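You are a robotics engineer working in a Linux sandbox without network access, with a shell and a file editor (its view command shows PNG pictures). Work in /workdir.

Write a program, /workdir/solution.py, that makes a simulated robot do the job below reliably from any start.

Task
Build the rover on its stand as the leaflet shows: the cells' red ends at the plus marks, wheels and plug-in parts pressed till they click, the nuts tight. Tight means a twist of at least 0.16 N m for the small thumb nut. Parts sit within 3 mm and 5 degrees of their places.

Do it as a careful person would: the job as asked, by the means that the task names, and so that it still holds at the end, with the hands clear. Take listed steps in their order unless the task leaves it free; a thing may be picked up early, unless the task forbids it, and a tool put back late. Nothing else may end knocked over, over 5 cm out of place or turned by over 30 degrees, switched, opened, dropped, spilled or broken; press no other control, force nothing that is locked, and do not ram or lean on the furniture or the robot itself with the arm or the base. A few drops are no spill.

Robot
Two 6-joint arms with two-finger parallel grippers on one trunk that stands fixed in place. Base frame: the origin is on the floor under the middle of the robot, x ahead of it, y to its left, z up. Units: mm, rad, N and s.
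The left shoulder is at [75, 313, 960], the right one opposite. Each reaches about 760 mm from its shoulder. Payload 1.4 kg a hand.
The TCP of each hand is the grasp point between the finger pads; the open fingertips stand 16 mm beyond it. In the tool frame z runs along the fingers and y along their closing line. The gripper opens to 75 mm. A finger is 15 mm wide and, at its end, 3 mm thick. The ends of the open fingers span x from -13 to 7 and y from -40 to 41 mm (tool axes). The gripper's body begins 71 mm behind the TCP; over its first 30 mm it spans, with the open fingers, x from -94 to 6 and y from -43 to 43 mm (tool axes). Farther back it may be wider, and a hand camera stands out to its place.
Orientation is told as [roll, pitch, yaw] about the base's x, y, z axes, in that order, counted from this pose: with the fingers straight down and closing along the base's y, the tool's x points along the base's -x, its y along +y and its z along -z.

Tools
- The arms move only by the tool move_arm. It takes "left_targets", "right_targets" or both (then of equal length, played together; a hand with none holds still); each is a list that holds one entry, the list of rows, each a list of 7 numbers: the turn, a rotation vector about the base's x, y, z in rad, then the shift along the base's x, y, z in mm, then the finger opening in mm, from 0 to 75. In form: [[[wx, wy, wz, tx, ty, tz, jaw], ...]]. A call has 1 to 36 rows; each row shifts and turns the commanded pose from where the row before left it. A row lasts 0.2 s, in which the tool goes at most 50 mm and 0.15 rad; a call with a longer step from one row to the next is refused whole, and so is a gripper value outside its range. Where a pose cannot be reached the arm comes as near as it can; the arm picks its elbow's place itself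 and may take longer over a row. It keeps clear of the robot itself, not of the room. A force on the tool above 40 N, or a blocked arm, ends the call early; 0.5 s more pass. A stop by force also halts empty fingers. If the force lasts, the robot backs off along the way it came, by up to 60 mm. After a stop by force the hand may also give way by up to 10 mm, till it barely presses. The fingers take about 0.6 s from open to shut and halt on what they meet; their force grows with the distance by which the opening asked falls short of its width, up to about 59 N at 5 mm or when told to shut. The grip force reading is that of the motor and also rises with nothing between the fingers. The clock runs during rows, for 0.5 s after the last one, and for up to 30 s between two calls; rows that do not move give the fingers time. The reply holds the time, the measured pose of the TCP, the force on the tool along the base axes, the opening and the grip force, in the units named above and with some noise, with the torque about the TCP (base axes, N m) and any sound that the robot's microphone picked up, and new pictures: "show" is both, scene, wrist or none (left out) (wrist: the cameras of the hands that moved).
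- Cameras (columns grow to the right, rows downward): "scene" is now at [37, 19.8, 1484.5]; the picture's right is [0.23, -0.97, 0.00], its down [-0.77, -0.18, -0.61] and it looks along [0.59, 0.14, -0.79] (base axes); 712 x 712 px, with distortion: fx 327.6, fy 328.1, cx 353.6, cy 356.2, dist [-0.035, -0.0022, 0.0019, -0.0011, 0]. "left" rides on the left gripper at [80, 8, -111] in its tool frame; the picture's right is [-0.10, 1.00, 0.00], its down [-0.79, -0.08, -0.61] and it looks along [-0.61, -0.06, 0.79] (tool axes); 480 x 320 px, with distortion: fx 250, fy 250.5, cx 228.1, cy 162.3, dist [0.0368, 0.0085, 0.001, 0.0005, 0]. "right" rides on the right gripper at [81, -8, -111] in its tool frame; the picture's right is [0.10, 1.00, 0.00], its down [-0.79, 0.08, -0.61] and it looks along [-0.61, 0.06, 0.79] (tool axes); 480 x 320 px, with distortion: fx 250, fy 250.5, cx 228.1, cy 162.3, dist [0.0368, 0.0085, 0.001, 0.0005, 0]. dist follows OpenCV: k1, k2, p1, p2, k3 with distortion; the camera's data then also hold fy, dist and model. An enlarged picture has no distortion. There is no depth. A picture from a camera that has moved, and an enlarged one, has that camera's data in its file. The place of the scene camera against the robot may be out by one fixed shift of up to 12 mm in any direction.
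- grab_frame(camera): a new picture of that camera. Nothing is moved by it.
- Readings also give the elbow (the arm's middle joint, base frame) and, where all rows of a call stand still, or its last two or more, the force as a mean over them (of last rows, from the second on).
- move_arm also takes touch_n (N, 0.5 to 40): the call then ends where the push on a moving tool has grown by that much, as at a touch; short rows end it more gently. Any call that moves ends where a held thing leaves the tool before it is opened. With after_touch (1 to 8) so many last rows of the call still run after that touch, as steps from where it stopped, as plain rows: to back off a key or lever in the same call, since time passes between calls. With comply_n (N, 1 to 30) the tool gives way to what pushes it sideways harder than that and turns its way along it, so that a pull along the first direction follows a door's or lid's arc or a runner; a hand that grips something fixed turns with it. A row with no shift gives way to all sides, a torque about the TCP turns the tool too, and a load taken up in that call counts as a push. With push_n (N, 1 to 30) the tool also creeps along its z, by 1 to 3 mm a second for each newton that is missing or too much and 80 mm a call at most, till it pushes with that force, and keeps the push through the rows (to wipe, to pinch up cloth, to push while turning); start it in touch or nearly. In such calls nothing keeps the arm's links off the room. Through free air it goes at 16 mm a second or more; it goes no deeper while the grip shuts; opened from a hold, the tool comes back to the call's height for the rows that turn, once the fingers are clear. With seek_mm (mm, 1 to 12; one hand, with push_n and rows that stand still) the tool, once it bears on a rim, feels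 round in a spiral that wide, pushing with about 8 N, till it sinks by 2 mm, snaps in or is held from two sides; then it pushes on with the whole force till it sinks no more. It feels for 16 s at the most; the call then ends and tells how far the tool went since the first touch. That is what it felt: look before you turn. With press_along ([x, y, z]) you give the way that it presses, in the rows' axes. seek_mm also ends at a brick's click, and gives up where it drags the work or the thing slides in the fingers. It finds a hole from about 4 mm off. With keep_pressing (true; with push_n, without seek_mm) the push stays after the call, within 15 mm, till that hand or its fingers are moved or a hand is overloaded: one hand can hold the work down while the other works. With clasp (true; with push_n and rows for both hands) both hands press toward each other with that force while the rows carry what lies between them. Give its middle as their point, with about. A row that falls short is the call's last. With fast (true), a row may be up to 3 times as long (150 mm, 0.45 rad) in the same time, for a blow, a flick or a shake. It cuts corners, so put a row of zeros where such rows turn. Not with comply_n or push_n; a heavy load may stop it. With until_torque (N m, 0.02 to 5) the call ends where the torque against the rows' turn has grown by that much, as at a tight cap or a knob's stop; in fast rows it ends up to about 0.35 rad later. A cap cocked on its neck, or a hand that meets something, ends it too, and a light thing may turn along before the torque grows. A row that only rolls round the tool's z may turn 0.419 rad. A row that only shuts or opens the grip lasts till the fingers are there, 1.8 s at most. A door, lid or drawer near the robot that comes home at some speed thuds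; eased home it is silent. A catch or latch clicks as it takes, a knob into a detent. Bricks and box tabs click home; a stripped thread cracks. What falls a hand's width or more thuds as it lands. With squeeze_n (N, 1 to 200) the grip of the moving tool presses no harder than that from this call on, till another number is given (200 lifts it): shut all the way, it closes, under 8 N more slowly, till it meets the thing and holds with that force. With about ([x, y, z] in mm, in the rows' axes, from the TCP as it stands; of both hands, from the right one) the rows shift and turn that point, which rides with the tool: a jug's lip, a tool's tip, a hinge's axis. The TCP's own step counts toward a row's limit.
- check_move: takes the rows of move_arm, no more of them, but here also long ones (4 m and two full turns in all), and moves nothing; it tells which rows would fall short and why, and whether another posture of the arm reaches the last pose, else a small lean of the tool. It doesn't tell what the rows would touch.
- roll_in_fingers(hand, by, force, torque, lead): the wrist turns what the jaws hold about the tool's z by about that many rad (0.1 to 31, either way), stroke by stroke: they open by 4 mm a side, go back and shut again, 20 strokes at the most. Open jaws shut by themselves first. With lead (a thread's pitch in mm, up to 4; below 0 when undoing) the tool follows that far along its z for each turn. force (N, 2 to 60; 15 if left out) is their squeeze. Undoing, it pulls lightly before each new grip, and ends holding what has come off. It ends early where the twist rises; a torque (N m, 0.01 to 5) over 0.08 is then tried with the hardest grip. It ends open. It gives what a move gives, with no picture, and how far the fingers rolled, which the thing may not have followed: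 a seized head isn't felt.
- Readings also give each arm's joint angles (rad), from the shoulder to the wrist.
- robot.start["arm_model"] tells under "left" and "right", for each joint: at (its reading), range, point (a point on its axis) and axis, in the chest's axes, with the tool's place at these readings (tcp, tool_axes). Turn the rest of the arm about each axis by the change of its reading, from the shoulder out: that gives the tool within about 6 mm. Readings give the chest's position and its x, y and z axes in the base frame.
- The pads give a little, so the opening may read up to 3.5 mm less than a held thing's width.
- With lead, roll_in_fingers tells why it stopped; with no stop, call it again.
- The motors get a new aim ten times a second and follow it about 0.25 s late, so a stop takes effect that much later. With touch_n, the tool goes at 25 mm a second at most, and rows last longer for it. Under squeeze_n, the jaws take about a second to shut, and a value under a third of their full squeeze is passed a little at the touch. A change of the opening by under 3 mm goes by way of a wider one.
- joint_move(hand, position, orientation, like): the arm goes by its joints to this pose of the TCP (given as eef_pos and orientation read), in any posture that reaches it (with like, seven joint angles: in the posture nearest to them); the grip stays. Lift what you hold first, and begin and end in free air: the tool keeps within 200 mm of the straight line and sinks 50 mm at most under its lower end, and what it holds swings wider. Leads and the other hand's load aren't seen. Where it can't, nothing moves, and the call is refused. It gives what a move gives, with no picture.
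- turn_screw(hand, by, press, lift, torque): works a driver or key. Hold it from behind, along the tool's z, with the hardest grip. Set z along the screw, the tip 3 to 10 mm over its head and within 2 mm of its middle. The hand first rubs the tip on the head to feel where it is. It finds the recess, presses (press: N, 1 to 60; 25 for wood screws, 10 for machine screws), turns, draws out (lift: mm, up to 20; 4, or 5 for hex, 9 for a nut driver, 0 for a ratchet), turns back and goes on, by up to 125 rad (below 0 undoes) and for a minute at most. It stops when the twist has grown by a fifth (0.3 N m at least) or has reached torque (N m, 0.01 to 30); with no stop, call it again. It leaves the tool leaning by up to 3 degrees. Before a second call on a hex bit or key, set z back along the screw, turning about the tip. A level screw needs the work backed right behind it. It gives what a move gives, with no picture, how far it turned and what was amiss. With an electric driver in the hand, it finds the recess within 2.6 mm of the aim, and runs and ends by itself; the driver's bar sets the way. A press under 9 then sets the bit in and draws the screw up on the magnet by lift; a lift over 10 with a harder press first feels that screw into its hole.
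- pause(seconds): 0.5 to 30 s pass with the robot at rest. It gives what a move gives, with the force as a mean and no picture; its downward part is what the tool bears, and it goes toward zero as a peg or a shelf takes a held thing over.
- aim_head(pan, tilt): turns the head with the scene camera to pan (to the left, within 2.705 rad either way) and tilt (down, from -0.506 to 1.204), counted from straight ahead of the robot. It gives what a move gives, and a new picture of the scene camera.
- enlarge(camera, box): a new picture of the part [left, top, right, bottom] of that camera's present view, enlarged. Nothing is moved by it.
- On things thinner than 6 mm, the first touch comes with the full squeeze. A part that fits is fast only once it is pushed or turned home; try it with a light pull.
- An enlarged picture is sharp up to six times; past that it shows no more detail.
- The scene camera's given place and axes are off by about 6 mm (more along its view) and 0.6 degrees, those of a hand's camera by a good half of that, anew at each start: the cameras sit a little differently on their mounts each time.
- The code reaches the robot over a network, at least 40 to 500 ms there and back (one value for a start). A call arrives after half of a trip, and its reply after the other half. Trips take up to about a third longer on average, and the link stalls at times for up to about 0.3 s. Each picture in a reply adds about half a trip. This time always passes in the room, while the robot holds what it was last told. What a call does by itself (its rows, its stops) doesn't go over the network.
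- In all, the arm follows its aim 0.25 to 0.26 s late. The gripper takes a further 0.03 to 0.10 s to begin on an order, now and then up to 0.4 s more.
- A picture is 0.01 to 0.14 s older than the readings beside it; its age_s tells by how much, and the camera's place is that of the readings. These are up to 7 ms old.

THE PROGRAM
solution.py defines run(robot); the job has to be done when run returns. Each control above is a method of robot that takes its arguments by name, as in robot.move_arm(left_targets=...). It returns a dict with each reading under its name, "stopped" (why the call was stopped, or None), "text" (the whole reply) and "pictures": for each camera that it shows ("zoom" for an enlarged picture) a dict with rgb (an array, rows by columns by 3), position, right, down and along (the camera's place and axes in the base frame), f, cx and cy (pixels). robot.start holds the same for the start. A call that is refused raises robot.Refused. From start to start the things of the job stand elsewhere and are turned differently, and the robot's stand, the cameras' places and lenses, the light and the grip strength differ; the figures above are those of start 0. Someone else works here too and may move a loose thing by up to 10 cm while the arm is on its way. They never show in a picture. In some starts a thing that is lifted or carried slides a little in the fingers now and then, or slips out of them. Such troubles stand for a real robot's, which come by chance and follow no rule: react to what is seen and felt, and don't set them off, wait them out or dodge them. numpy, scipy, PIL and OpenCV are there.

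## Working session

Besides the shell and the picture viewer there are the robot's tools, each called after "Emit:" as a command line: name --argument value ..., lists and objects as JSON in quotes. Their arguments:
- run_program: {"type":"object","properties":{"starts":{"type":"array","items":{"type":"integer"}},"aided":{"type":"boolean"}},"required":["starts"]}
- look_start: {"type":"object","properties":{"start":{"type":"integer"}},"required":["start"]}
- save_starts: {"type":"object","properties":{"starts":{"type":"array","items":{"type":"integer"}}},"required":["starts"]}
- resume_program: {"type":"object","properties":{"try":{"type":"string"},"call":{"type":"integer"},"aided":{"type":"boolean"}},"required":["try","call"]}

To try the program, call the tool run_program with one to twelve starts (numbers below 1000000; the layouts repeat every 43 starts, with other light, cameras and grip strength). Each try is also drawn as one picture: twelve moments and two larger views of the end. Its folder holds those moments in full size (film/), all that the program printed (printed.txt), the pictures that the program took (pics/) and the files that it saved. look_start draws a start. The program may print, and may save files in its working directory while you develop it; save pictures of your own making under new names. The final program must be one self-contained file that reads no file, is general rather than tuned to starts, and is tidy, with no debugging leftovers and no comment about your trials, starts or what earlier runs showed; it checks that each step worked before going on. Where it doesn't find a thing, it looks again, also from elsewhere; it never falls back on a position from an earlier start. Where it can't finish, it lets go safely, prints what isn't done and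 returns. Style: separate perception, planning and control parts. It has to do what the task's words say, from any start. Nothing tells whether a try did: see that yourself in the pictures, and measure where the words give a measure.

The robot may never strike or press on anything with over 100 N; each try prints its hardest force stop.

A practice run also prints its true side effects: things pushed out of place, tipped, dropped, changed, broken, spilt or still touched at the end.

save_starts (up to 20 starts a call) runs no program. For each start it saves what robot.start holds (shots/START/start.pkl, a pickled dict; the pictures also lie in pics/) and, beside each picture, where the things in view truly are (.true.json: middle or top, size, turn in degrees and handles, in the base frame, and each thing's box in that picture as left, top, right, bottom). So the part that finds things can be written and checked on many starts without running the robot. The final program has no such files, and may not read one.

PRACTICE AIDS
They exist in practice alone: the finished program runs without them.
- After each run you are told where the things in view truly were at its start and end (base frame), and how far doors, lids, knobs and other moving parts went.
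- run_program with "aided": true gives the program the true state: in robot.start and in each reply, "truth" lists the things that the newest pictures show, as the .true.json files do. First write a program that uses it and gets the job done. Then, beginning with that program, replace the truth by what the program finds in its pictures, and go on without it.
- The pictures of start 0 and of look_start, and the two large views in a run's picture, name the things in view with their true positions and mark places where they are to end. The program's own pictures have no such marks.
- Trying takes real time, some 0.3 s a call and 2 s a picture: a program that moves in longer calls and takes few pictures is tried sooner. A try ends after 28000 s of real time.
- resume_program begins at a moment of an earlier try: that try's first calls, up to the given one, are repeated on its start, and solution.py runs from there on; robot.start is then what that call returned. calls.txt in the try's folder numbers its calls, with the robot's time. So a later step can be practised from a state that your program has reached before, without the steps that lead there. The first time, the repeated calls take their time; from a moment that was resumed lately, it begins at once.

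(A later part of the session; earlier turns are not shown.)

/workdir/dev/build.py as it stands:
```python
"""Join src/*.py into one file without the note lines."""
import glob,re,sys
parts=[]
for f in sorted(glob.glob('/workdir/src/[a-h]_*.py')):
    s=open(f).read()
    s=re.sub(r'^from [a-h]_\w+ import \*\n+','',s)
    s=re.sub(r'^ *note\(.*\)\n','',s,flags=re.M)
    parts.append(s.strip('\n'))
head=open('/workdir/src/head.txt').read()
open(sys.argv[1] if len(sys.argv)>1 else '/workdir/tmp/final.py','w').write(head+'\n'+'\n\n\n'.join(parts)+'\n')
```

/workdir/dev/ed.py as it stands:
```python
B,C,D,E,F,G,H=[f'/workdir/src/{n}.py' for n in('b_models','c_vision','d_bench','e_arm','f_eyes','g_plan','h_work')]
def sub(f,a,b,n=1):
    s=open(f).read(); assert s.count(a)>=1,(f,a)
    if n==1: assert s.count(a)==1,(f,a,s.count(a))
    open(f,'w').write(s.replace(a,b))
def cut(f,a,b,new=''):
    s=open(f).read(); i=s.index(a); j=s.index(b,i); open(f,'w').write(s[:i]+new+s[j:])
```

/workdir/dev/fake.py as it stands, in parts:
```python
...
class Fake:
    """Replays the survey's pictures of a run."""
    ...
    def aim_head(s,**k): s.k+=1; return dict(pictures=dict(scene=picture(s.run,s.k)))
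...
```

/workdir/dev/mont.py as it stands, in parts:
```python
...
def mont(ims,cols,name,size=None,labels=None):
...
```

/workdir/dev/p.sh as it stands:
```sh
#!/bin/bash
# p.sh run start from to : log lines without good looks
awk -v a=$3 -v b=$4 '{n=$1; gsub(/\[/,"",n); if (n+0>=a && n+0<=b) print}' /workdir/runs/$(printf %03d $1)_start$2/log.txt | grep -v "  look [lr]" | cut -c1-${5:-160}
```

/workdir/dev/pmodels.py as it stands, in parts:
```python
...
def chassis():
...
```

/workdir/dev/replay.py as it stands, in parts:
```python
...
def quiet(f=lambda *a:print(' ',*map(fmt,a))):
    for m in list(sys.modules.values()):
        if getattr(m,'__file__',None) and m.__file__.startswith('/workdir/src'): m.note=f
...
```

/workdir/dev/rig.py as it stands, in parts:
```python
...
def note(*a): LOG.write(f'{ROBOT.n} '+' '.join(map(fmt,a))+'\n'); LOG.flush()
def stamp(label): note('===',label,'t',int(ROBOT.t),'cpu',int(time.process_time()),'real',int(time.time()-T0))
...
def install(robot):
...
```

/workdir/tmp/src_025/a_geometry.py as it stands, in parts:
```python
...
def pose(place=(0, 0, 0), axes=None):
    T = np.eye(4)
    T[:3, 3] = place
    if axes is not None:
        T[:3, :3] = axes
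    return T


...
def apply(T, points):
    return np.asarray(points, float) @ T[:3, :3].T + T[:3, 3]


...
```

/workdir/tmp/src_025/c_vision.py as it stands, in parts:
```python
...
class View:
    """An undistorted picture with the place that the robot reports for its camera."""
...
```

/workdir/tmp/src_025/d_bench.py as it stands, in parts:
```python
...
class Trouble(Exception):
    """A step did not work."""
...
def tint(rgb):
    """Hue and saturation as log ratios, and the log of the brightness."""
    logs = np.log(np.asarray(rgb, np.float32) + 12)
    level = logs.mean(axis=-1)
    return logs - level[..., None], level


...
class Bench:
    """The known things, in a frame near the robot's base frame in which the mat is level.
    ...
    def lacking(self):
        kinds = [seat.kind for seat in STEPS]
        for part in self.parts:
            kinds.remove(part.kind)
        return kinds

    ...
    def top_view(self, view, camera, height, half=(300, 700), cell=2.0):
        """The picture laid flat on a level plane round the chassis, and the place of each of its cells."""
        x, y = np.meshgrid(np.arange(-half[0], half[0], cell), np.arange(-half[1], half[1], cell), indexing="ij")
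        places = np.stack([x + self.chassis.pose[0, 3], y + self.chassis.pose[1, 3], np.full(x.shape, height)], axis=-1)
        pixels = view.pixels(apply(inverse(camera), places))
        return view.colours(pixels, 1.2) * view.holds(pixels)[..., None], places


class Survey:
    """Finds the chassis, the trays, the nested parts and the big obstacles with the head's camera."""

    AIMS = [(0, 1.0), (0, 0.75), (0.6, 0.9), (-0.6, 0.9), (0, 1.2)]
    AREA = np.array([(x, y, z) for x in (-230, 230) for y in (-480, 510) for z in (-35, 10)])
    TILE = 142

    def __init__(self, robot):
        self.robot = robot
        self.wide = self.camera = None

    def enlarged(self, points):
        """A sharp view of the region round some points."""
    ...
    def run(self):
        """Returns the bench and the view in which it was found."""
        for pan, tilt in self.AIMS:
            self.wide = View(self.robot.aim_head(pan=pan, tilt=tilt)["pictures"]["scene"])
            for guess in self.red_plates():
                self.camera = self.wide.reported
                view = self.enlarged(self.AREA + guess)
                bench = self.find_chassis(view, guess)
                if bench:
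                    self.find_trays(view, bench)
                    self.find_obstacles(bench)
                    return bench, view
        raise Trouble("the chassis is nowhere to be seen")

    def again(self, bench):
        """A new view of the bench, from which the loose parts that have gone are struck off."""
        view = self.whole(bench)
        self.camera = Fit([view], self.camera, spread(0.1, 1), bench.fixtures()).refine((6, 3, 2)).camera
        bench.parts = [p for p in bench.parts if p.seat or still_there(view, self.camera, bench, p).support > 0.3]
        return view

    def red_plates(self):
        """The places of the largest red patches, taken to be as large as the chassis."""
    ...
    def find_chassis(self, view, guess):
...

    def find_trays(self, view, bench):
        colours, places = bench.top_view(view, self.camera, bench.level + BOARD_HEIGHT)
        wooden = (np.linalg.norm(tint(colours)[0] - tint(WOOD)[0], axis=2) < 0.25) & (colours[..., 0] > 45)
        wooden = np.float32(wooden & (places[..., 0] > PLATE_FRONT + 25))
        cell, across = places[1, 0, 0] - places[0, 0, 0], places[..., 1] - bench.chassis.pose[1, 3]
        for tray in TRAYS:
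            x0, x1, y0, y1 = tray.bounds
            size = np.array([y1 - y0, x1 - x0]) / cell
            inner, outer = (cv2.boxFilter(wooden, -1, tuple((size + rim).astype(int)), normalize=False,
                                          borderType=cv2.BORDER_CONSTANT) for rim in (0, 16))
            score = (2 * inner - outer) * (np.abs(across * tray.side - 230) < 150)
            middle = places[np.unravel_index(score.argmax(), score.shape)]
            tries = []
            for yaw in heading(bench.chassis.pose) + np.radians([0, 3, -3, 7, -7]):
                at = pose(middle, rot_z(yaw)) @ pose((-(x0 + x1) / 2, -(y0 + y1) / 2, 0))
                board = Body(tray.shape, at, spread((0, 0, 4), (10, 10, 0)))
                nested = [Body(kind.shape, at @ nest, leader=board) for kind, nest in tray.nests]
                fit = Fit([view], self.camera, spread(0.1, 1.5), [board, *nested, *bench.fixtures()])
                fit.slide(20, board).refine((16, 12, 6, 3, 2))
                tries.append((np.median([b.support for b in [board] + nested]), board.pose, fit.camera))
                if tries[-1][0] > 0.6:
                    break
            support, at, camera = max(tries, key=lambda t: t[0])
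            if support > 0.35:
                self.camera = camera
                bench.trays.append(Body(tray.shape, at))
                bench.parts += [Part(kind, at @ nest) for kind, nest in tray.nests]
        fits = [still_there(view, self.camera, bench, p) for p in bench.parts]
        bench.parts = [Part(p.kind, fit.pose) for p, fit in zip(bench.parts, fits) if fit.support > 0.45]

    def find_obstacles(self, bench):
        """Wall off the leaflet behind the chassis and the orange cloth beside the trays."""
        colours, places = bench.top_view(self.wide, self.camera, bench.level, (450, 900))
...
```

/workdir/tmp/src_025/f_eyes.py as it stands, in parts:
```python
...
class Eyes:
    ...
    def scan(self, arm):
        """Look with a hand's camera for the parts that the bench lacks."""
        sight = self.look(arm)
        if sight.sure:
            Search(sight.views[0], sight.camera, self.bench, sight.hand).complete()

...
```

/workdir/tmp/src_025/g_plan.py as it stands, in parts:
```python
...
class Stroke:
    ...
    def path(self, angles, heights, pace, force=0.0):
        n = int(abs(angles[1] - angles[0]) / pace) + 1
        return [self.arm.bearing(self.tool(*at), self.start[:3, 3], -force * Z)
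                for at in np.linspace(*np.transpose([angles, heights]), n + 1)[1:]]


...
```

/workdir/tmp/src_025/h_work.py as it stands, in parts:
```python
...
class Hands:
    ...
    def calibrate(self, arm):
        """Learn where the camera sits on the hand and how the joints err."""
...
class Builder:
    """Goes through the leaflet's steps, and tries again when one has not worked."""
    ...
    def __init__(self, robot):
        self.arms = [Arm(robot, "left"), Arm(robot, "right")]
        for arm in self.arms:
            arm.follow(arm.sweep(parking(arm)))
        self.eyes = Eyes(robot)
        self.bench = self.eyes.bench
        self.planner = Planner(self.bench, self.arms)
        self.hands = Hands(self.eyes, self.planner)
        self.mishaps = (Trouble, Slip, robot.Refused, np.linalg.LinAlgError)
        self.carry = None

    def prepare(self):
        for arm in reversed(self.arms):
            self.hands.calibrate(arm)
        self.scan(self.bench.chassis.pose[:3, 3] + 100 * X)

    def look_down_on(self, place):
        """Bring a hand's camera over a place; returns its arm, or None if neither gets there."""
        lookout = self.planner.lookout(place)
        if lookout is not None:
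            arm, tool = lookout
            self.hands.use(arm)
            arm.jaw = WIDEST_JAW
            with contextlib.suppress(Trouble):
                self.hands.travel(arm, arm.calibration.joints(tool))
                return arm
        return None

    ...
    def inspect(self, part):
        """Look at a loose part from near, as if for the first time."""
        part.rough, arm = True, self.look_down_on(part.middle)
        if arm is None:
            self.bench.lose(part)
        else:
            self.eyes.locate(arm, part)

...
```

```bash
cd /workdir && cat src/c_vision.py | sed -n 95,335p; grep -n "TRAYS" -B32 -A22 src/b_models.py | sed -n 1,80p
```

```text
    """For each pixel the face of a shape that its ray meets first and before depth, or -1; lowers depth."""
    depth = np.full(len(pixels), np.inf) if depth is None else depth
    rays, faces = view.rays(pixels), np.full(len(pixels), -1)
    points = apply(T, shape.points)
    corners = view.pixels(points)
    starts = [a for a, _ in shape.point_ranges]
    low, high = np.minimum.reduceat(corners, starts), np.maximum.reduceat(corners, starts)
    behind = np.minimum.reduceat(points[:, 2], starts) < 1
    low[behind], high[behind] = -np.inf, np.inf
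    normals = shape.planes[:, :3] @ T[:3, :3].T
    offsets = normals @ T[:3, 3] - shape.planes[:, 3]
    u, v = pixels.T
    for k in np.flatnonzero(np.all((high >= pixels.min(axis=0)) & (low <= pixels.max(axis=0)), axis=1)):
        near = np.flatnonzero((u >= low[k, 0]) & (u <= high[k, 0]) & (v >= low[k, 1]) & (v <= high[k, 1]))
        if len(near):
            a, b = shape.face_ranges[k]
            entry, face = entries(rays[near], normals[a:b], offsets[a:b])
            hit = entry < depth[near]
            depth[near[hit]], faces[near[hit]] = entry[hit], face[hit] + a
    return faces


def cast(view, camera, bodies, pixels):
    """For each pixel: the depth and colour of the first surface that its ray meets, and whether it shines."""
    depth, colour, shiny = np.full(len(pixels), np.inf), np.full((len(pixels), 3), np.nan), np.zeros(len(pixels), bool)
    for body in bodies if len(pixels) else ():
        shape, T = body.shape, body.seen_from(camera)
        faces = first_faces(view, T, shape, pixels, depth)
        hit = faces >= 0
        upward = shape.planes[faces[hit], :3] @ T[:3, :3].T @ camera[2, :3]
        colour[hit] = shape.colours[faces[hit]] * (0.62 + 0.38 * np.clip(upward, -0.3, 1))[:, None]
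        shiny[hit] = shape.shiny[faces[hit]]
    return depth, colour, shiny


class Outline:
    """Points on the visible edges of some bodies, with the colours expected on both sides."""

    def __init__(self, view, camera, bodies, step, side):
        found = [self.on_edges(view, camera, body, i, step) for i, body in enumerate(bodies) if body.weight]
        self.body, self.ends, self.share, self.local, self.pixel, self.normal, depth = map(np.concatenate, zip(*found))
        offset = self.normal * side
        met, colour, shiny = cast(view, camera, bodies, np.vstack([self.pixel, self.pixel - offset, self.pixel + offset]))
        met, colour, shiny = met.reshape(3, -1), colour.reshape(3, -1, 3), shiny.reshape(3, -1)
        self.before, self.after, self.shiny = colour[1], colour[2], shiny[1] | shiny[2]
        contrast = np.linalg.norm(self.after - self.before, axis=1) / np.linalg.norm(self.after + self.before + 30, axis=1)
        self.keep((met[0] > depth - 0.2) & (np.nan_to_num(contrast) > 0.09))

    def keep(self, chosen):
        for name, values in vars(self).items():
            setattr(self, name, values[chosen])

    @staticmethod
    def on_edges(view, camera, body, index, step):
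        shape, T = body.shape, body.seen_from(camera)
        points = apply(T, shape.points)
        front = (shape.planes[:, :3] @ inverse(T)[:3, 3] + shape.planes[:, 3] > 0)[shape.sides]
        ends = shape.edges[(front[:, 0] != front[:, 1]) | (front[:, 0] & shape.sharp)]
        ends = ends[points[ends, 2].min(axis=1) > 15]
        corners = view.pixels(points)[ends]
        inside = np.all((corners.max(axis=1) > 0) & (corners.min(axis=1) < view.size), axis=1)
        ends, corners = ends[inside], corners[inside]
        along = corners[:, 1] - corners[:, 0]
        lengths = np.minimum(np.linalg.norm(along, axis=1), 2000)
        total = np.cumsum(lengths)
        marks = np.arange(step / 2, total[-1] if len(total) else 0, step)
        edge = np.searchsorted(total, marks)
        share = 1 - (total[edge] - marks) / lengths[edge]
        local = shape.points[ends[edge, 0]] * (1 - share[:, None]) + shape.points[ends[edge, 1]] * share[:, None]
        seen = apply(T, local)
        pixel = view.pixels(seen)
        good = view.holds(pixel, 3)
        normal = unit(along[edge] @ [[0, 1], [-1, 0]])
        return [v[good] for v in (np.full(len(edge), index), ends[edge], share, local, pixel, normal, seen[:, 2])]

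    def light(self, view):
        """Scale the expected colours to the picture's brightness and cast."""
        seen = view.colours(np.stack([self.pixel - 3 * self.normal, self.pixel + 3 * self.normal]), 1.0)
        gain = (seen.mean(axis=(0, 1)) + 5) / (np.mean(self.before + self.after, axis=0) / 2 + 5)
        gain = np.clip(gain / gain.mean(), 0.9, 1.1) * gain.mean()
        self.before, self.after = self.before * gain, self.after * gain

    def likeness(self, before, after):
        """From 0 to 1: how well colour steps, an array for each point, match the expected ones."""
        wanted = (self.after - self.before)[:, None]
        step = after - before
        size = np.linalg.norm(step, axis=2) + 1e-3
        agreement = np.sum(step * unit(wanted), axis=2) / size
        agreement = np.where(self.shiny[:, None], np.maximum(agreement, 0.75), np.maximum(agreement, 0))
        strength = size / (size + 0.25 * np.linalg.norm(wanted, axis=2) + 3)
        miss = 0
        for seen, expected in ((before, self.before), (after, self.after)):
            ratio = np.log((seen + 20) / (expected[:, None] + 20))
            level = ratio.mean(axis=2, keepdims=True)
            miss = miss + np.sum((ratio - level) ** 2, axis=2) / 0.3 + level[..., 0] ** 2 / 1.2
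        return agreement ** 2 * strength / (1 + miss * np.where(self.shiny, 0.3, 1.0)[:, None])

    def search(self, view, reach, blur):
        """For each point the three likeliest edges along its normal: their offsets and likeness."""
        pace = blur / 2 if blur > 1 else 0.5
        n = int(np.ceil(reach / pace)) + 4
        offsets = np.arange(-n, n + 1) * pace
        line = self.pixel[:, None] + offsets[:, None] * self.normal[:, None]
        tangent = (self.normal @ [[0, 1], [-1, 0]])[:, None] * max(1.2, blur)
        profile = sum(view.colours(line + k * tangent, blur) for k in (-1, 0, 1)) / 3
        slope = np.linalg.norm(profile[:, 4:-2] - profile[:, 2:-4], axis=2)
        left, middle, right = slope[:, :-2], slope[:, 1:-1], slope[:, 2:]
        peak = (middle > left) & (middle >= right) & view.holds(line[:, 4:-4], 2)
        score = self.likeness(profile[:, 1:-7], profile[:, 7:-1]) * peak
        place = offsets[4:-4] + pace * np.where(peak, 0.5 * (left - right) / np.minimum(left - 2 * middle + right, -1e-6), 0)
        best = np.argsort(-score, axis=1)[:, :3]
        return np.take_along_axis(place, best, 1), np.take_along_axis(score, best, 1)

    def best_shift(self, view, reach, chosen=slice(None)):
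        """The shift in pixels that lays the chosen points best on the picture's edges, and how well."""
        pace = max(1.5, reach / 14)
        grid = np.arange(-reach, reach + 0.1, pace)
        shifts = np.stack(np.meshgrid(grid, grid), axis=-1).reshape(-1, 2)
        shifts = shifts[np.linalg.norm(shifts, axis=1) <= reach * 1.1]
        part = object.__new__(Outline)
        vars(part).update(vars(self))
        part.keep(chosen)
        part.keep(slice(None, None, 1 + len(part.pixel) // 250))
        if not len(part.pixel):
            return np.zeros(2), 0.0
        at, across = part.pixel[:, None] + shifts, part.normal[:, None] * max(1.5, pace * 0.8)
        blur = round(pace * 0.5, 1)
        score = part.likeness(view.colours(at - across, blur), view.colours(at + across, blur)).mean(axis=0)
        best = np.argmax(score * (1 - 0.1 * np.sum(shifts ** 2, axis=1) / reach ** 2))
        return shifts[best], score[best]


class Fit:
    """Moves a camera and the loose bodies before it until their edges lie on those of the views."""

    EDGE_NOISE = 0.8

    def __init__(self, views, camera, camera_spread, bodies):
        self.views, self.bodies = views, bodies
        self.eye = Body(None, camera, camera_spread)
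        self.free = [b for b in [self.eye] + bodies if b.spread is not None]
        self.priors = [(b.pose, np.linalg.inv(b.spread)) for b in self.free]
        self.outlines = []

    @property
    def camera(self):
        return self.eye.pose

    def slide(self, reach, body=None):
        """Coarse search: turn the camera, or shift one body, to the best place within reach pixels."""
        view = self.views[0]
        outline = Outline(view, self.camera, self.bodies, 6, 2)
        moving = [i for i, b in enumerate(self.bodies) if (body in (b, b.leader) if body else not b.riding)]
        if len(outline.pixel) < 5:
            return self
        outline.light(view)
        du, dv = outline.best_shift(view, reach, np.isin(outline.body, moving))[0] / view.f
        if body is None:
            self.eye.pose = self.camera @ pose(axes=turn([dv, -du, 0]))
        else:
            shift = np.array([du, dv, 0]) * body.seen_from(self.camera)[2, 3]
            self.move(body, np.r_[0, 0, 0, shift if body.riding else self.camera[:3, :3] @ shift])
        return self

    def move(self, body, step):
        origin = body.pose[:3, 3]
        change = pose(origin + step[3:], turn(step[:3])) @ pose(-origin)
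        for other in [self.eye] + self.bodies:
            if body in (other, other.leader):
                other.pose = change @ other.pose

    def refine(self, reaches=(12, 6, 3, 2)):
        for reach in reaches:
            blur = 2.0 if reach > 10 else 1.2 if reach > 5 else 0.6
            self.outlines = []
            for view in self.views:
                outline = Outline(view, self.camera, self.bodies, 5 if reach < 5 else 8, 1 + blur)
                if len(outline.pixel) >= 5:
                    outline.light(view)
                    outline.offsets, outline.scores = outline.search(view, reach + 1, blur)
                    self.outlines.append((view, outline))
            if not self.outlines:
                break
            for scale in np.geomspace(reach * 0.7, max(reach * 0.2, 0.7), 4):
                self.descend(scale)
        self.judge()
        return self

    def residuals(self, view, outline, scale):
        """For each point: how far it lies from its edge, its weight, and its place before the camera."""
        frames = np.array([b.seen_from(self.camera) for b in self.bodies])[outline.body]
        seen = np.einsum("nij,nj->ni", frames[:, :3, :3], outline.local) + frames[:, :3, 3]
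        moved = np.sum((view.pixels(seen) - outline.pixel) * outline.normal, axis=1)
        gaps = outline.offsets - moved[:, None]
        weights = outline.scores / (1 + (gaps / scale) ** 2) ** 2
        best = weights.argmax(axis=1)[:, None]
        return np.take_along_axis(gaps, best, 1)[:, 0], np.take_along_axis(weights, best, 1)[:, 0], seen

    def descend(self, scale):
        size = 6 * len(self.free)
        matrix, vector = np.zeros((size, size)), np.zeros(size)
        for view, outline in self.outlines:
            gap, weight, seen = self.residuals(view, outline, scale)
            weight = weight * np.array([b.weight for b in self.bodies])[outline.body] / max(self.EDGE_NOISE, scale) ** 2
            slope = np.c_[outline.normal, -np.sum(outline.normal * seen[:, :2], axis=1) / seen[:, 2]] * view.f / seen[:, 2:]
            world, world_slope = apply(self.camera, seen), slope @ self.camera[:3, :3].T
            jacobian = np.zeros((len(gap), size))
            for k, free in enumerate(self.free):
                if free is self.eye:
                    moves, sign = [not b.riding for b in self.bodies], -1
                else:
                    moves, sign = [free in (b, b.leader) for b in self.bodies], 1
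                rows = np.array(moves)[outline.body]
                point, g = (seen[rows], slope[rows]) if free.riding else (world[rows], world_slope[rows])
                jacobian[rows, 6 * k:6 * k + 6] = sign * np.c_[np.cross(point - free.pose[:3, 3], g), g]
            matrix += jacobian.T @ (jacobian * weight[:, None])
            vector += jacobian.T @ (gap * weight)
        for k, (free, (expected, firmness)) in enumerate(zip(self.free, self.priors)):
            block = slice(6 * k, 6 * k + 6)
            matrix[block, block] += firmness
            vector[block] += firmness @ difference(expected, free.pose)
        doubt = np.linalg.inv(matrix)
        step = doubt @ vector
        for k, free in enumerate(self.free):
            block = slice(6 * k, 6 * k + 6)
            self.move(free, step[block])
            free.doubt = doubt[block, block]

    def judge(self):
        """Tell each body how many edge points it showed and what share of them the pictures bear out."""
        owners, hits = [np.zeros(0, int)], [np.zeros(0, bool)]
        for view, outline in self.outlines:
            gap, weight, _ = self.residuals(view, outline, 2.0)
            owners.append(outline.body)
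            hits.append((np.abs(gap) < 1.2 + view.f / 1500) & (weight > 0.1))
        owners, hits = np.concatenate(owners), np.concatenate(hits)
        for index, body in enumerate(self.bodies):
            own = hits[owners == index]
            body.count, body.support = len(own), own.sum() / (len(own) + 2)
        fixed = hits[~np.array([b.riding for b in self.bodies], bool)[owners]]
        self.eye.count, self.eye.support = len(fixed), fixed.sum() / (len(fixed) + 2)
170-    Seat("rear cell", CELL, (3, 0, 9)), Seat("front cell", CELL, (-32, 0, 9)),
171-    Seat("line sensor", LINE_SENSOR, (-90, 0, -9.5)), Seat("caster", CASTER, (-65, 0, -14.5)),
172-    Seat("left motor", MOTOR, (39, 62, 12.5)), Seat("right motor", MOTOR, (39, -62, 12.5), HALF_TURN),
173-    Seat("left wheel", WHEEL, (39, 76.6, 12.5), entry=Y), Seat("right wheel", WHEEL, (39, -76.6, 12.5), HALF_TURN, -Y),
174-    *[Seat(name + " spacer", SPACER, (x, y, 14)) for name, (x, y) in zip(POST_NAMES, POSTS)],
175-    Seat("deck", DECK, (0, 0, DECK_LEVEL)),
176-    *[Seat(name + " nut", NUT, (x, y, DECK_LEVEL + DECK_THICKNESS + 6.5)) for name, (x, y) in zip(POST_NAMES, POSTS)],
177-    Seat("beacon", BEACON, (62.2, -41, ON_DECK)), Seat("distance sensor", RANGER, (-28.7, 0, ON_DECK)),
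178-    Seat("control module", MODULE, (20.2, 0, ON_DECK))]
179-
180-
181-class Tray:
182-    """A wooden board with nests for parts; z is 0 on its top. side is +1 left of the chassis."""
183-
184-    def __init__(self, side, bounds, fittings, nests):
185-        self.side, self.bounds = side, bounds
186-        self.nests = [(kind, pose(place, axes)) for kind, place, axes in nests]
187-        rims = [rim.at((*at[:2, 3], 0), at[:3, :3]) for kind, at in self.nests for rim in NEST_RIMS.get(kind, [])]
188-        self.shape = Shape([box(*bounds, -BOARD_HEIGHT, 0, WOOD)] + fittings + rims)
189-
190-
191-def rim(x0, x1, y0, y1, height):
192-    return box(x0, x1, y0, y1, 0, height, (140, 115, 85), plain=True)
193-
194-
195-NEST_RIMS = {
196-    CELL: both_sides([rim(9.5, 15, 22, 28, 6), rim(-15, -9.5, 22, 28, 6)]),
197-    MOTOR: [rim(s * 13.2, s * 17, y0, y1, 10.6) for s in (1, -1) for y0, y1 in ((-50, -40), (-12, 3))],
198-    WHEEL: both_sides([rim(-17, 17, 9.5, 12.5, 8)]) + [rim(s * 20, s * 26, -9, 9, 8) for s in (1, -1)],
199-    LINE_SENSOR: [rim(-7.5, 7.5, -21.5, 21.5, 6)], MODULE: [rim(-17.7, 17.7, -22.7, 22.7, 7.1)],
200-    RANGER: [rim(-9, 9, -13, 13, 5)], BEACON: [rim(-7.5, 7.5, -7.5, 7.5, 5)]}
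201-
202:TRAYS = [
203-    Tray(+1, (-255, 44.3, -60, 179.7),
204-         placed([cylinder(14.9, 0, 16.7, (175, 152, 113)), cylinder(10.8, 16.7, 16.75, (85, 68, 45))], (-215.2, -5, 0))
205-         + [cylinder(2.2, 0, 8, STEEL, 8, plain=True, shiny=True).at((0, y, 0)) for y in (0, 60, 120)],
206-         [(CELL, (-219, 119.6, 9), None), (CELL, (-164, 119.6, 9), None), (LINE_SENSOR, (-155, -5, 0), None),
207-          (MOTOR, (-85, 31.9, 12.5), None), (WHEEL, (-81.2, 130.1, 28), None)]),
208-    Tray(-1, (-104.8, 194.6, -144.8, 94.8), [],
209-         [(NUT, (0, y, 6.5), None) for y in (-60, 0, 60)]
210-         + [(MODULE, (57, 50, 0), None), (RANGER, (115, 50, 0), None), (BEACON, (167, 50, 0), None),
211-            (DECK, (91.8, -73.1, 12), None), (MOTOR, (-70, 13.2, 12.5), HALF_TURN), (WHEEL, (-53.8, -95.1, 28), HALF_TURN)])]
212-
213-CHASSIS = Shape(chassis_solids())
214-
215-# A finger's cross-sections in the tool frame: z, its span in x, and its span in y beyond half the opening.
216-FINGER_SECTIONS = np.array([(16, -5, 4.7, 0.3, 2.2), (14.3, -6.1, 6.3, -0.15, 2.45), (-13.35, -32.5, 6.3, 0.9, 7.5),
217-                            (-40.6, -57.2, 5.65, 3.2, 19.6), (-53.8, -86, 6.3, 3.3, 24.3), (-68, -88, 6.4, 3.9, 24.3)])
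218-PINCH_POINT = np.array([0, 0, 11.0])
219-WIDEST_JAW = 75.0
220-
221-
222-def finger_shape(side):
223-    rings = [[(x, side * y, z) for x in (x0, x1) for y in (y0, y1)] for z, x0, x1, y0, y1 in FINGER_SECTIONS]
224-    return Shape([Solid(a + b, (52, 52, 54)) for a, b in zip(rings, rings[1:])])
```

```bash
cd /workdir && cat dev/fake.py; cat > tmp/t_tray.py <<'EOF'
import sys,time; sys.path[:0]=['/workdir/dev']
from replay import *
from fake import Fake
import d_bench
ims=[];L=[]
for run in sys.argv[1:]:
    sv=Survey(Fake(run)); b,view=sv.run()
    bench=Bench(b.chassis.pose)
    colours, places = bench.top_view(view, sv.camera, bench.level + BOARD_HEIGHT)
    wooden = (np.linalg.norm(tint(colours)[0] - tint(WOOD)[0], axis=2) < 0.25) & (colours[..., 0] > 45)
    wooden = np.float32(wooden & (places[..., 0] > PLATE_FRONT + 25))
    cell, across = places[1, 0, 0] - places[0, 0, 0], places[..., 1] - bench.chassis.pose[1, 3]
    im=np.uint8(np.clip(colours,0,255)).copy(); m=np.uint8(wooden[...,None]*[255,255,255]).copy()
    for tray in TRAYS:
        x0, x1, y0, y1 = tray.bounds
        size = np.array([y1 - y0, x1 - x0]) / cell
        inner, outer = (cv2.boxFilter(wooden, -1, tuple((size + rim).astype(int)), normalize=False, borderType=cv2.BORDER_CONSTANT) for rim in (0, 16))
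        score = (2 * inner - outer) * (np.abs(across * tray.side - 230) < 150)
        i,j=np.unravel_index(score.argmax(), score.shape); print(run,places[i,j],score.max()/size.prod())
        cv2.rectangle(m,(int(j-size[0]/2),int(i-size[1]/2)),(int(j+size[0]/2),int(i+size[1]/2)),(255,0,0),1)
    ims+=[im[::-1,::-1],m[::-1,::-1]]; L+=[run]*2
mont(ims,2,'/workdir/tmp/ov.png',(700,300),L)
EOF
python3 tmp/t_tray.py 25/95 25/107 25/93
```

```text
from replay import *
class Fake:
    """Replays the survey's pictures of a run."""
    def __init__(s,run): s.run=run; s.k=3
    def aim_head(s,**k): s.k+=1; return dict(pictures=dict(scene=picture(s.run,s.k)))
    def enlarge(s,**k): s.k+=1; return dict(pictures=dict(zoom=picture(s.run,s.k)))
25/95 [495.27 219.23 752.83] 0.8392270045765247
25/95 [ 375.27 -234.77  752.83] 0.6381711670419302
25/107 [424.15 201.65 758.94] 0.8364392454595418
25/107 [ 334.15 -236.35  758.94] 0.6414609965618493
25/93 [488.43 212.75 757.71] 0.8608042601419721
25/93 [ 488.43 -245.25  757.71] 0.848887535783866
```

View /workdir/tmp/ov.png

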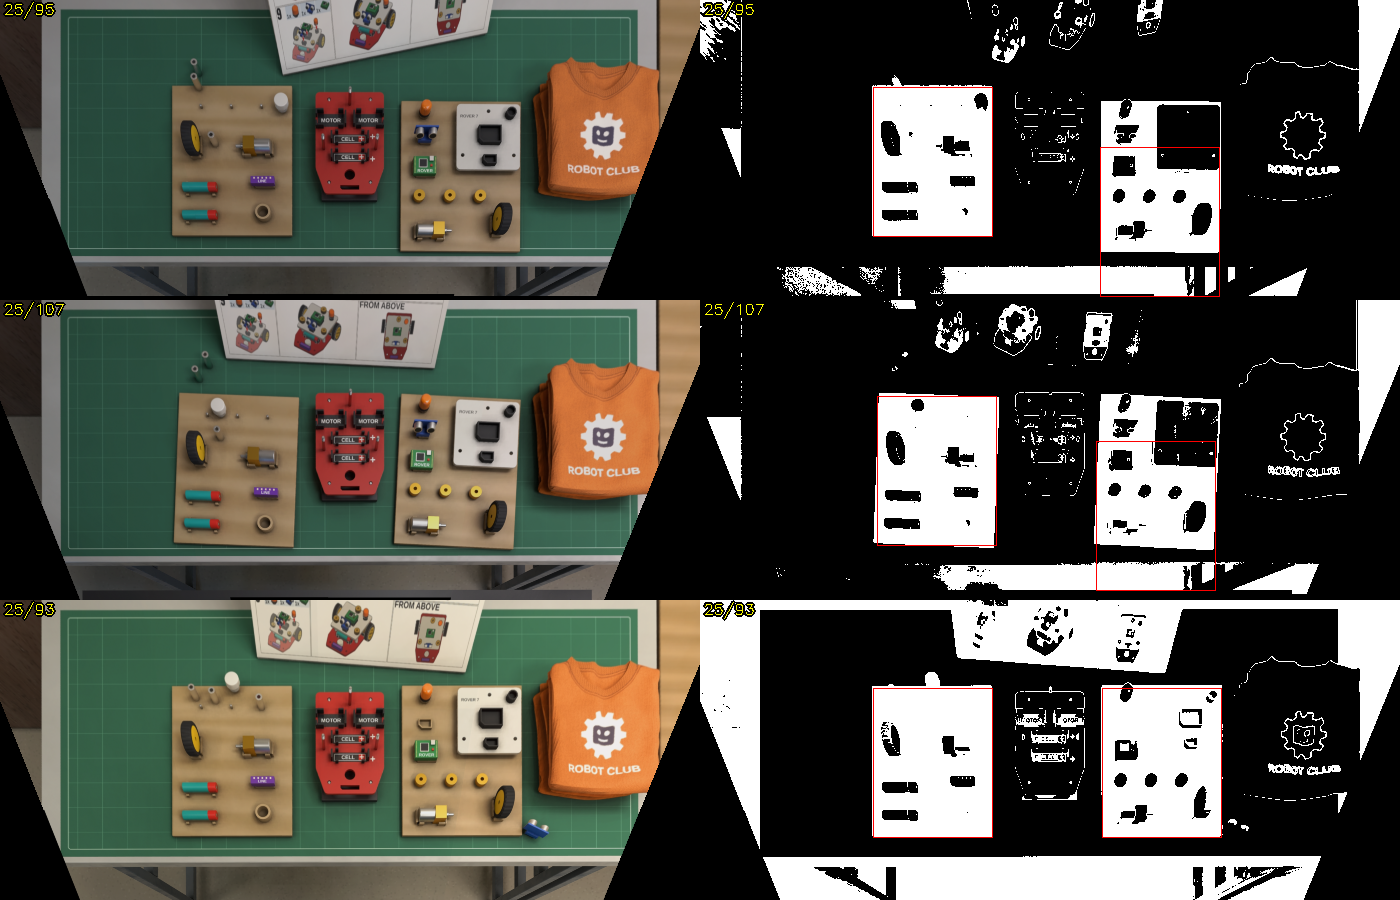

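```bash
cd /workdir && python3 - <<'EOF'
import sys; sys.path.insert(0,'dev')
from ed import *
sub(D,"AIMS = [(0, 1.0), (0, 0.75), (0.6, 0.9), (-0.6, 0.9), (0, 1.2)]","AIMS = [(0, 1.0), (0, 0.75), (0, 1.2), (0.6, 0.9), (-0.6, 0.9), (0, 0.9)]")
cut(D,'        """Returns the bench and the view in which it was found."""','    def again(self, bench):','''        """Returns the bench and the view in which it was found; only the last aim may do without a tray."""
        for pan, tilt in self.AIMS:
            self.wide = View(self.robot.aim_head(pan=pan, tilt=tilt)["pictures"]["scene"])
            for guess in self.red_plates():
                self.camera = self.wide.reported
                view = self.enlarged(self.AREA + guess)
                bench = self.find_chassis(view, guess)
                if bench and (self.find_trays(view, bench) or (pan, tilt) == self.AIMS[-1]):
                    self.find_obstacles(bench)
                    return bench, view
        raise Trouble("the chassis is nowhere to be seen")

''')
cut(D,'    def find_trays(self, view, bench):','            tries = []','''    def tray_middle(self, view, bench, tray):
        """The middle of the patch as large as a tray that is most like wood and best framed by the mat."""
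        colours, places = bench.top_view(view, self.camera, bench.level + BOARD_HEIGHT)
        hue, size = tint(colours)[0], np.diff(tray.bounds)[[2, 0]] / (places[1, 0, 0] - places[0, 0, 0])
        green, wooden = hue[..., 1] - hue[..., 0] > 0.25, np.linalg.norm(hue - tint(WOOD)[0], axis=2) < 0.25
        wood, inner, outer = (cv2.boxFilter(np.float32(mask), -1, tuple((size + rim).astype(int)), normalize=False,
                                            borderType=cv2.BORDER_CONSTANT) for mask, rim in ((wooden, 0), (green, 0), (green, 16)))
        beside = np.abs((places[..., 1] - bench.chassis.pose[1, 3]) * tray.side - 230) < 150
        return places[np.unravel_index(np.argmax((0.3 * wood + outer - 3 * inner) * beside), beside.shape)]

    def find_trays(self, view, bench):
        """Add the trays and the parts that lie in their nests; tell whether both trays are found."""
        for tray in TRAYS:
            x0, x1, y0, y1 = tray.bounds
            middle = self.tray_middle(view, bench, tray)
''')
sub(D,'''            middle = self.tray_middle(view, bench, tray)
            tries = []
''','''            middle, tries = self.tray_middle(view, bench, tray), []
''')
sub(D,'''if fit.support > 0.45]

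''','''if fit.support > 0.45]
        return len(bench.trays) == len(TRAYS)

''')
sub(D,'''            if support > 0.35:
                self.camera = camera
''','''            note("tray", tray.side, support, len(tries), apply(at, ((x0 + x1) / 2, (y0 + y1) / 2, 0)) - middle)
            if support > 0.35:
                self.camera = camera
''')
EOF
cat > tmp/t_sv.py <<'EOF'
import sys,time; sys.path[:0]=['/workdir/dev']
from replay import *
from fake import Fake
out=[]
quiet(lambda *a: out.append(' '.join(map(fmt,a[2:]))) if a[0]=='tray' else None)
runs=[f"{int(d.split('/')[-1][:3])}/{d.split('start')[-1]}" for d in sorted(glob.glob('/workdir/runs/02[1-9]_*'))]
k=int(sys.argv[1])
for run in runs[k::2]:
    out.clear()
    try: b,v=Survey(Fake(run)).run(); print(run,len(b.parts),*out,sep=' | ',flush=True)
    except Exception as e: print(run,'EXC',repr(e)[:80],*out,flush=True)
EOF
export OMP_NUM_THREADS=1; (timeout 550 python3 tmp/t_sv.py 0 > tmp/sv0.txt &  timeout 550 python3 tmp/t_sv.py 1 > tmp/sv1.txt; wait); cat tmp/sv0.txt tmp/sv1.txt
```

```text
21/0 | 14 | 0.88 1 [1.1 0.2 -0.0] | 0.94 1 [4.1 -1.2 -0.0]
21/10 | 14 | 0.85 1 [2.7 0.7 -0.0] | 0.96 1 [2.4 -0.6 0.0]
21/12 | 14 | 0.89 1 [2.3 1.5 -0.0] | 0.95 1 [1.0 0.4 0.0]
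21/14 | 14 | 0.93 1 [1.0 0.6 -0.0] | 0.96 1 [1.4 0.2 0.0]
21/4 | 12 | 0.73 1 [-0.2 0.4 -0.0] | 0.96 1 [0.5 -0.5 -0.0]
21/6 | 14 | 0.89 1 [3.9 -0.9 -0.0] | 0.95 1 [1.2 -0.7 -0.0]
22/15 | 14 | 0.84 1 [-1.9 0.3 -0.0] | 0.96 1 [1.8 0.4 0.0]
22/17 | 13 | 0.73 1 [-0.2 1.0 -0.0] | 0.96 1 [-1.3 -2.2 0.0]
22/19 | 14 | 0.83 1 [1.2 0.3 -0.0] | 0.96 1 [1.4 -1.2 -0.0]
22/43 | 14 | 0.88 1 [0.6 0.2 -0.0] | 0.94 1 [4.4 -0.9 -0.0]
22/47 | 12 | 0.73 1 [-1.7 0.8 -0.0] | 0.94 1 [0.2 -1.5 -0.0]
22/7 | 13 | 0.86 1 [4.1 1.0 -0.0] | 0.96 1 [3.6 -3.1 0.0]
23/20 | 14 | 0.87 1 [2.1 1.1 -0.0] | 0.95 1 [1.7 -0.9 0.0]
23/22 | 14 | 0.90 1 [0.1 -2.1 -0.0] | 0.95 1 [1.5 0.7 0.0]
23/24 | 13 | 0.74 1 [0.7 0.5 -0.0] | 0.96 1 [0.5 -0.6 0.0]
23/45 | 14 | 0.87 1 [-1.0 0.8 -0.0] | 0.96 1 [0.8 -0.1 0.0]
23/58 | 14 | 0.85 1 [-0.7 0.4 -0.0] | 0.96 1 [0.5 0.4 -0.0]
23/62 | 14 | 0.85 1 [2.3 0.2 -0.0] | 0.94 1 [2.2 -1.2 0.0]
24/140 | 14 | 0.95 1 [0.9 0.6 -0.0] | 0.93 1 [0.8 0.5 -0.0]
24/27 | 13 | 0.84 1 [-0.9 0.2 -0.0] | 0.91 1 [0.1 -1.3 0.0]
24/29 | 13 | 0.88 1 [1.8 2.3 -0.0] | 0.93 1 [0.0 -1.2 -0.0]
24/31 | 13 | 0.86 1 [0.3 2.6 -0.0] | 0.93 1 [2.8 -1.1 0.0]
24/65 | 14 | 0.93 1 [1.4 0.2 -0.0] | 0.95 1 [2.3 0.9 0.0]
25/103 | 13 | 0.71 1 [-0.3 1.1 -0.0] | 0.96 1 [0.8 -2.3 0.0]
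25/111 | 14 | 0.84 1 [2.6 -1.1 -0.0] | 0.94 1 [0.9 0.0 0.0]
25/70 | 13 | 0.80 1 [-0.6 0.5 -0.0] | 0.93 1 [-0.1 -1.1 -0.0]
25/87 | 13 | 0.77 1 [0.6 0.7 -0.0] | 0.95 1 [-0.7 0.9 -0.0]
25/91 | 14 | 0.92 1 [0.5 0.7 -0.0] | 0.95 1 [0.8 -1.8 0.0]
25/95 | 14 | 0.86 1 [3.8 2.8 -0.0] | 0.95 1 [-1.3 -2.7 0.0]
21/1 | 13 | 0.87 1 [0.3 0.7 -0.0] | 0.94 1 [-2.3 -1.1 -0.0]
21/11 | 14 | 0.91 1 [1.3 0.9 -0.0] | 0.93 1 [0.8 -1.4 -0.0]
21/13 | 14 | 0.89 1 [2.2 1.5 -0.0] | 0.95 1 [1.8 -0.6 0.0]
21/3 | 14 | 0.89 1 [0.7 0.6 -0.0] | 0.95 1 [-0.3 -1.7 -0.0]
21/5 | 14 | 0.89 1 [1.1 0.2 -0.0] | 0.95 1 [0.0 -1.6 0.0]
21/9 | 14 | 0.85 1 [3.1 1.0 -0.0] | 0.95 1 [-0.4 -0.5 0.0]
22/16 | 14 | 0.93 1 [-0.3 0.8 -0.0] | 0.93 1 [0.2 -1.8 -0.0]
22/18 | 14 | 0.86 1 [1.5 -1.2 -0.0] | 0.94 1 [4.3 -3.1 0.0]
22/2 | 14 | 0.87 1 [0.5 1.1 -0.0] | 0.95 1 [1.4 -2.0 -0.0]
22/44 | 13 | 0.80 1 [0.5 0.6 -0.0] | 0.93 1 [-0.5 0.9 -0.0]
22/54 | 14 | 0.95 1 [1.1 2.6 -0.0] | 0.95 1 [0.7 0.5 -0.0]
22/8 | 14 | 0.85 1 [-1.9 0.9 -0.0] | 0.95 1 [0.5 0.3 0.0]
23/21 | 14 | 0.88 1 [0.7 0.9 -0.0] | 0.93 1 [0.7 -1.9 0.0]
23/23 | 14 | 0.89 1 [1.2 1.1 -0.0] | 0.93 1 [1.7 -1.5 -0.0]
23/25 | 14 | 0.86 1 [2.4 0.5 -0.0] | 0.96 1 [2.5 -0.4 0.0]
23/50 | 13 | 0.85 1 [3.1 0.9 -0.0] | 0.95 1 [4.5 -3.2 0.0]
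23/61 | 14 | 0.86 1 [2.6 0.9 -0.0] | 0.96 1 [3.1 -1.0 -0.0]
23/97 | 14 | 0.95 1 [-0.2 1.1 -0.0] | 0.94 1 [0.2 -1.3 -0.0]
24/26 | 14 | 0.86 1 [-0.5 -1.2 -0.0] | 0.95 1 [1.0 -1.5 0.0]
24/28 | 14 | 0.92 1 [-2.7 -0.3 -0.0] | 0.92 1 [-0.9 0.2 -0.0]
24/30 | 14 | 0.87 1 [2.3 2.9 -0.0] | 0.95 1 [-0.3 -0.5 0.0]
24/32 | 14 | 0.86 1 [0.4 -0.1 -0.0] | 0.96 1 [0.8 -0.7 0.0]
24/68 | 14 | 0.87 1 [1.8 0.9 -0.0] | 0.96 1 [1.3 -0.4 -0.0]
25/107 | 14 | 0.87 1 [1.2 0.3 -0.0] | 0.92 1 [0.2 -2.1 -0.0]
25/183 | 14 | 0.89 1 [1.6 1.3 -0.0] | 0.93 1 [2.5 -1.1 -0.0]
25/71 | 14 | 0.93 1 [-1.5 -0.5 -0.0] | 0.95 1 [-0.1 0.0 -0.0]
25/89 | 14 | 0.88 1 [-1.8 0.8 -0.0] | 0.94 1 [-1.5 -1.0 0.0]
25/93 | 13 | 0.86 1 [3.3 0.9 -0.0] | 0.93 1 [4.3 -1.2 -0.0]
25/99 | 14 | 0.90 1 [1.8 1.6 -0.0] | 0.96 1 [0.3 -0.5 -0.0]
```

```bash
cd /workdir && dev/p.sh 25 183 300 335 200; grep -E "^(31[89]|32[0-3]) " runs/025_start183/trace.txt | cut -c1-260
```

```text
302 ready <0.2 -0.2 -0.0 | -1.0 -1.2 -1.4>
303 probe 0.85 <0.9 -0.4 0.1 | -0.1 -3.3 0.9> 11
   [304 move_arm ] heard: snap
304 pushed 10 <0.9 -0.5 -0.0 | 3.2 2.7 1.6>
308 left <0.2 -0.0 -0.0 | -0.5 -0.1 -0.2> 0.31 291
320 left <-0.4 0.0 0.7 | -0.6 1.7 0.4> 0.19 241
320 levelled False
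320 === right wheel OK t 413 cpu 40 real 667
320 carry rear spacer left cost 0.0 w13 +12 +14 (0, 0, 51, 0.32) (0, 0, 52, 0.25) from [482. 291. 786.]
   [321 move_arm ] stopped in row 18 (right hand): the arm was blocked
321 !! rear spacer: the right arm was stopped: stopped in row 18 (right hand): the arm was blocked; the commanded pose is now the measured one
321 carry rear spacer left cost 0.0 w13 +12 +14 (0, 0, 53, 0.28) (0, 0, 52, 0.2) from [482. 291. 786.]
327 locate spacer <1.2 -0.7 0.0 | -0.4 -0.7 -0.7> True [0.92 0.91] 157
330 locate spacer <-0.1 -0.4 -0.0 | 0.1 0.2 -0.2> True [0.96] 199
331 down <-0.1 0.3 0.1 | -0.3 1.0 0.4>
332 shut 11.90 12.60 <-0.1 0.2 -0.0 | -1.5 1.3 -1.9> <-0.0 -0.0 -0.1 | -1.2 0.3 -2.3>
334 grasped <-0.6 0.8 0.0 | 0.9 0.5 -0.1> 0.86 206
335 lifted 0.31
318 t413.8 r rows 8 sum [-0.0, -0.01, 0.01, 4.19, -7.69, 56.91] jaw 70 pos [456.2, -22.9, 837.3] ori [0.154, -0.136, 1.585] F [2.8, 1.7, 0.4] w 69.7
321 t420.1 r rows 18 sum [-0.2, -0.01, -1.6, -229.46, -458.03, 180.17] jaw 70 pos [220.2, -481.4, 1002.0] ori [0.042, 0.016, -0.021] F [-2.1, 0.9, -2.1] w 69.7
322 t421.5 r rows 1 sum [-0.05, -0.02, 0.02, 9.43, 1.93, 20.53] jaw 70 pos [233.6, -482.9, 1028.9] ori [-0.019, -0.023, 0.003] F [-0.4, 0.8, 0.0] w 69.7
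```

```bash
cd /workdir && cat dev/lint.py | head -40; python3 dev/build.py && python3 dev/lint.py | head -40; awk 'length>140{print FILENAME": "FNR": "length}' tmp/final.py | head -30; grep -n "note" tmp/final.py; sed -n 1,40p tmp/final.py
```

```text
import ast,sys,builtins,importlib.util,symtable,re
f=sys.argv[1] if len(sys.argv)>1 else '/workdir/tmp/final.py'
src=open(f).read(); spec=importlib.util.spec_from_file_location('m',f); m=importlib.util.module_from_spec(spec); spec.loader.exec_module(m)
def walk(t):
    for s in t.get_symbols():
        if s.is_global() and s.is_referenced() and not hasattr(m,s.get_name()) and not hasattr(builtins,s.get_name()): print('undefined',s.get_name(),'in',t.get_name())
        if t.get_type()=='function' and s.is_local() and not s.is_referenced() and not s.is_parameter() and not s.get_name().startswith(('_','.')) and not any(c.lookup(s.get_name()).is_free() for c in t.get_children() if s.get_name() in c.get_identifiers()): print('unused local',s.get_name(),'in',t.get_name())
    for c in t.get_children(): walk(c)
walk(symtable.symtable(src,f,'exec'))
tree=ast.parse(src); defined=set(); used=set(); names=set()
for n in ast.walk(tree):
    if isinstance(n,ast.Attribute): (defined if isinstance(n.ctx,ast.Store) else used).add(n.attr)
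    if isinstance(n,(ast.FunctionDef,ast.ClassDef)): defined.add(n.name)
    if isinstance(n,ast.Name) and isinstance(n.ctx,ast.Load): names.add(n.id)
    if isinstance(n,(ast.ClassDef,ast.Module)):
        for b in n.body:
            if isinstance(b,ast.Assign): defined|={x.id for t in b.targets for x in ast.walk(t) if isinstance(x,ast.Name)}
import numpy as np,cv2,itertools,functools,contextlib,copy
from scipy.spatial.transform import Rotation
lib=set().union(*map(dir,(np,np.linalg,np.ndarray,cv2,itertools,functools,contextlib,copy,re,re.Match,Rotation,list,str,dict,np.maximum)))|{'equations','neighbors','simplices','volume','start','Refused','enlarge','aim_head','grab_frame','move_arm','check_move'}
print('unknown attrs',used-defined-lib); print('never used',{d for d in defined-used-names if not d.startswith('__')}-{'run'})
print('long lines',sum(len(l)>130 for l in src.split('\n')))
undefined a in top
undefined y in top
undefined k in top
undefined x in top
undefined z in top
undefined name in top
undefined s in top
undefined y0 in top
undefined y1 in top
undefined side in top
unused local a in lathe
unused local mean in lathe
unused local z in finger_shape
unused local y0 in finger_shape
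unused local y1 in finger_shape
unused local good in on_edges
unused local floors in guesses
unused local total in candidates
unused local axes in loads
unused local middles in loads
unused local pinch in see_load
unused local close in clearance
unused local chassis in next_carry
unused local terrain in next_carry
unused local leave in next_carry
unused local y0 in free_places
unused local cramped in free_places
unused local terrain in lookout
unused local force in lean
unused local twist in feel
unused local way in press
unknown attrs {'pause'}
never used set()
long lines 27
tmp/final.py: 963: 142
1410:        """Play some rows; tell whether they ran to their end, and else note why not in halt."""
2152:        """Spin the goal of a nut so that the hand can go on to turn it, and note by which angle it can."""
"""Builds the line-following rover on its stand, step by step as the leaflet shows.

Perception fits the edges of the kit's known shapes to the pictures of the head's and the hands' cameras, and learns from
the same fits where each hand truly is. Planning picks the hand, the grasp and the way for each part from a map of the
bench. Control plays these moves and checks each one by sight, feel or sound before it goes on.
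"""

import contextlib
import copy
import functools
import itertools
import re

import cv2
import numpy as np
from scipy.spatial import ConvexHull
from scipy.spatial.transform import Rotation


# ======================================================================
# Geometry: rigid poses and bodies made of convex solids (mm, rad)
# ======================================================================

def unit(v):
    v = np.asarray(v, float)
    return v / np.maximum(np.linalg.norm(v, axis=-1, keepdims=True), 1e-12)


def turn(vector):
    return Rotation.from_rotvec(np.array(vector, float)).as_matrix()


def turn_of(matrix):
    return Rotation.from_matrix(np.array(matrix[:3, :3])).as_rotvec()


def rot_x(a):
    c, s = np.cos(a), np.sin(a)
    return np.array([[1, 0, 0], [0, c, -s], [0, s, c]])
```

```bash
cd /workdir && python3 - <<'EOF'
import sys; sys.path.insert(0,'dev')
from ed import *
cut(H,'    def prepare(self):','    def look_down_on','''    def prepare(self):
        """Calibrate both arms, and look for the parts that the head's camera has not made out."""
        for _ in range(3):
            with contextlib.suppress(*self.mishaps):
                for arm in reversed(self.arms):
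                    self.hands.calibrate(arm)
                return self.scan(self.bench.chassis.pose[:3, 3] + 100 * X)
        raise Trouble("the arms do not get over the bench")

''')
sub(H,"self.mishaps = (Trouble, Slip, robot.Refused, np.linalg.LinAlgError)","self.mishaps = (Trouble, Slip, robot.Refused, ValueError)")
EOF
python3 -c "import numpy as np; print(issubclass(np.linalg.LinAlgError,ValueError))"
cat >> dev/rig.py <<'EOF'
def survey_only(robot):
    robot=install(robot)
    try:
        b=Builder(robot); stamp('surveyed'); note('lack0',[k.name for k in b.bench.lacking()],len(b.bench.trays),len(b.bench.obstacles),b.bench.front-b.bench.chassis.pose[0,3]); b.prepare(); stamp('prepared')
        note('lack1',[k.name for k in b.bench.lacking()])
        for p in [p for p in b.bench.parts if p.rough]:
            try: b.inspect(p); note('seen',p.kind.name,p.middle,p.pose[2,2],p.level)
            except Trouble as e: note('!!',e)
        stamp('end')
    except Exception: LOG.write(traceback.format_exc()); print(traceback.format_exc()[-600:])
EOF
cat > solution.py <<'EOF'
import os; os.environ['OMP_NUM_THREADS']=os.environ['OPENBLAS_NUM_THREADS']='1'
import sys; sys.path[:0]=['/workdir/dev','/workdir/src']
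import rig
def run(robot):
    rig.survey_only(robot)
EOF
```

```text
True
```

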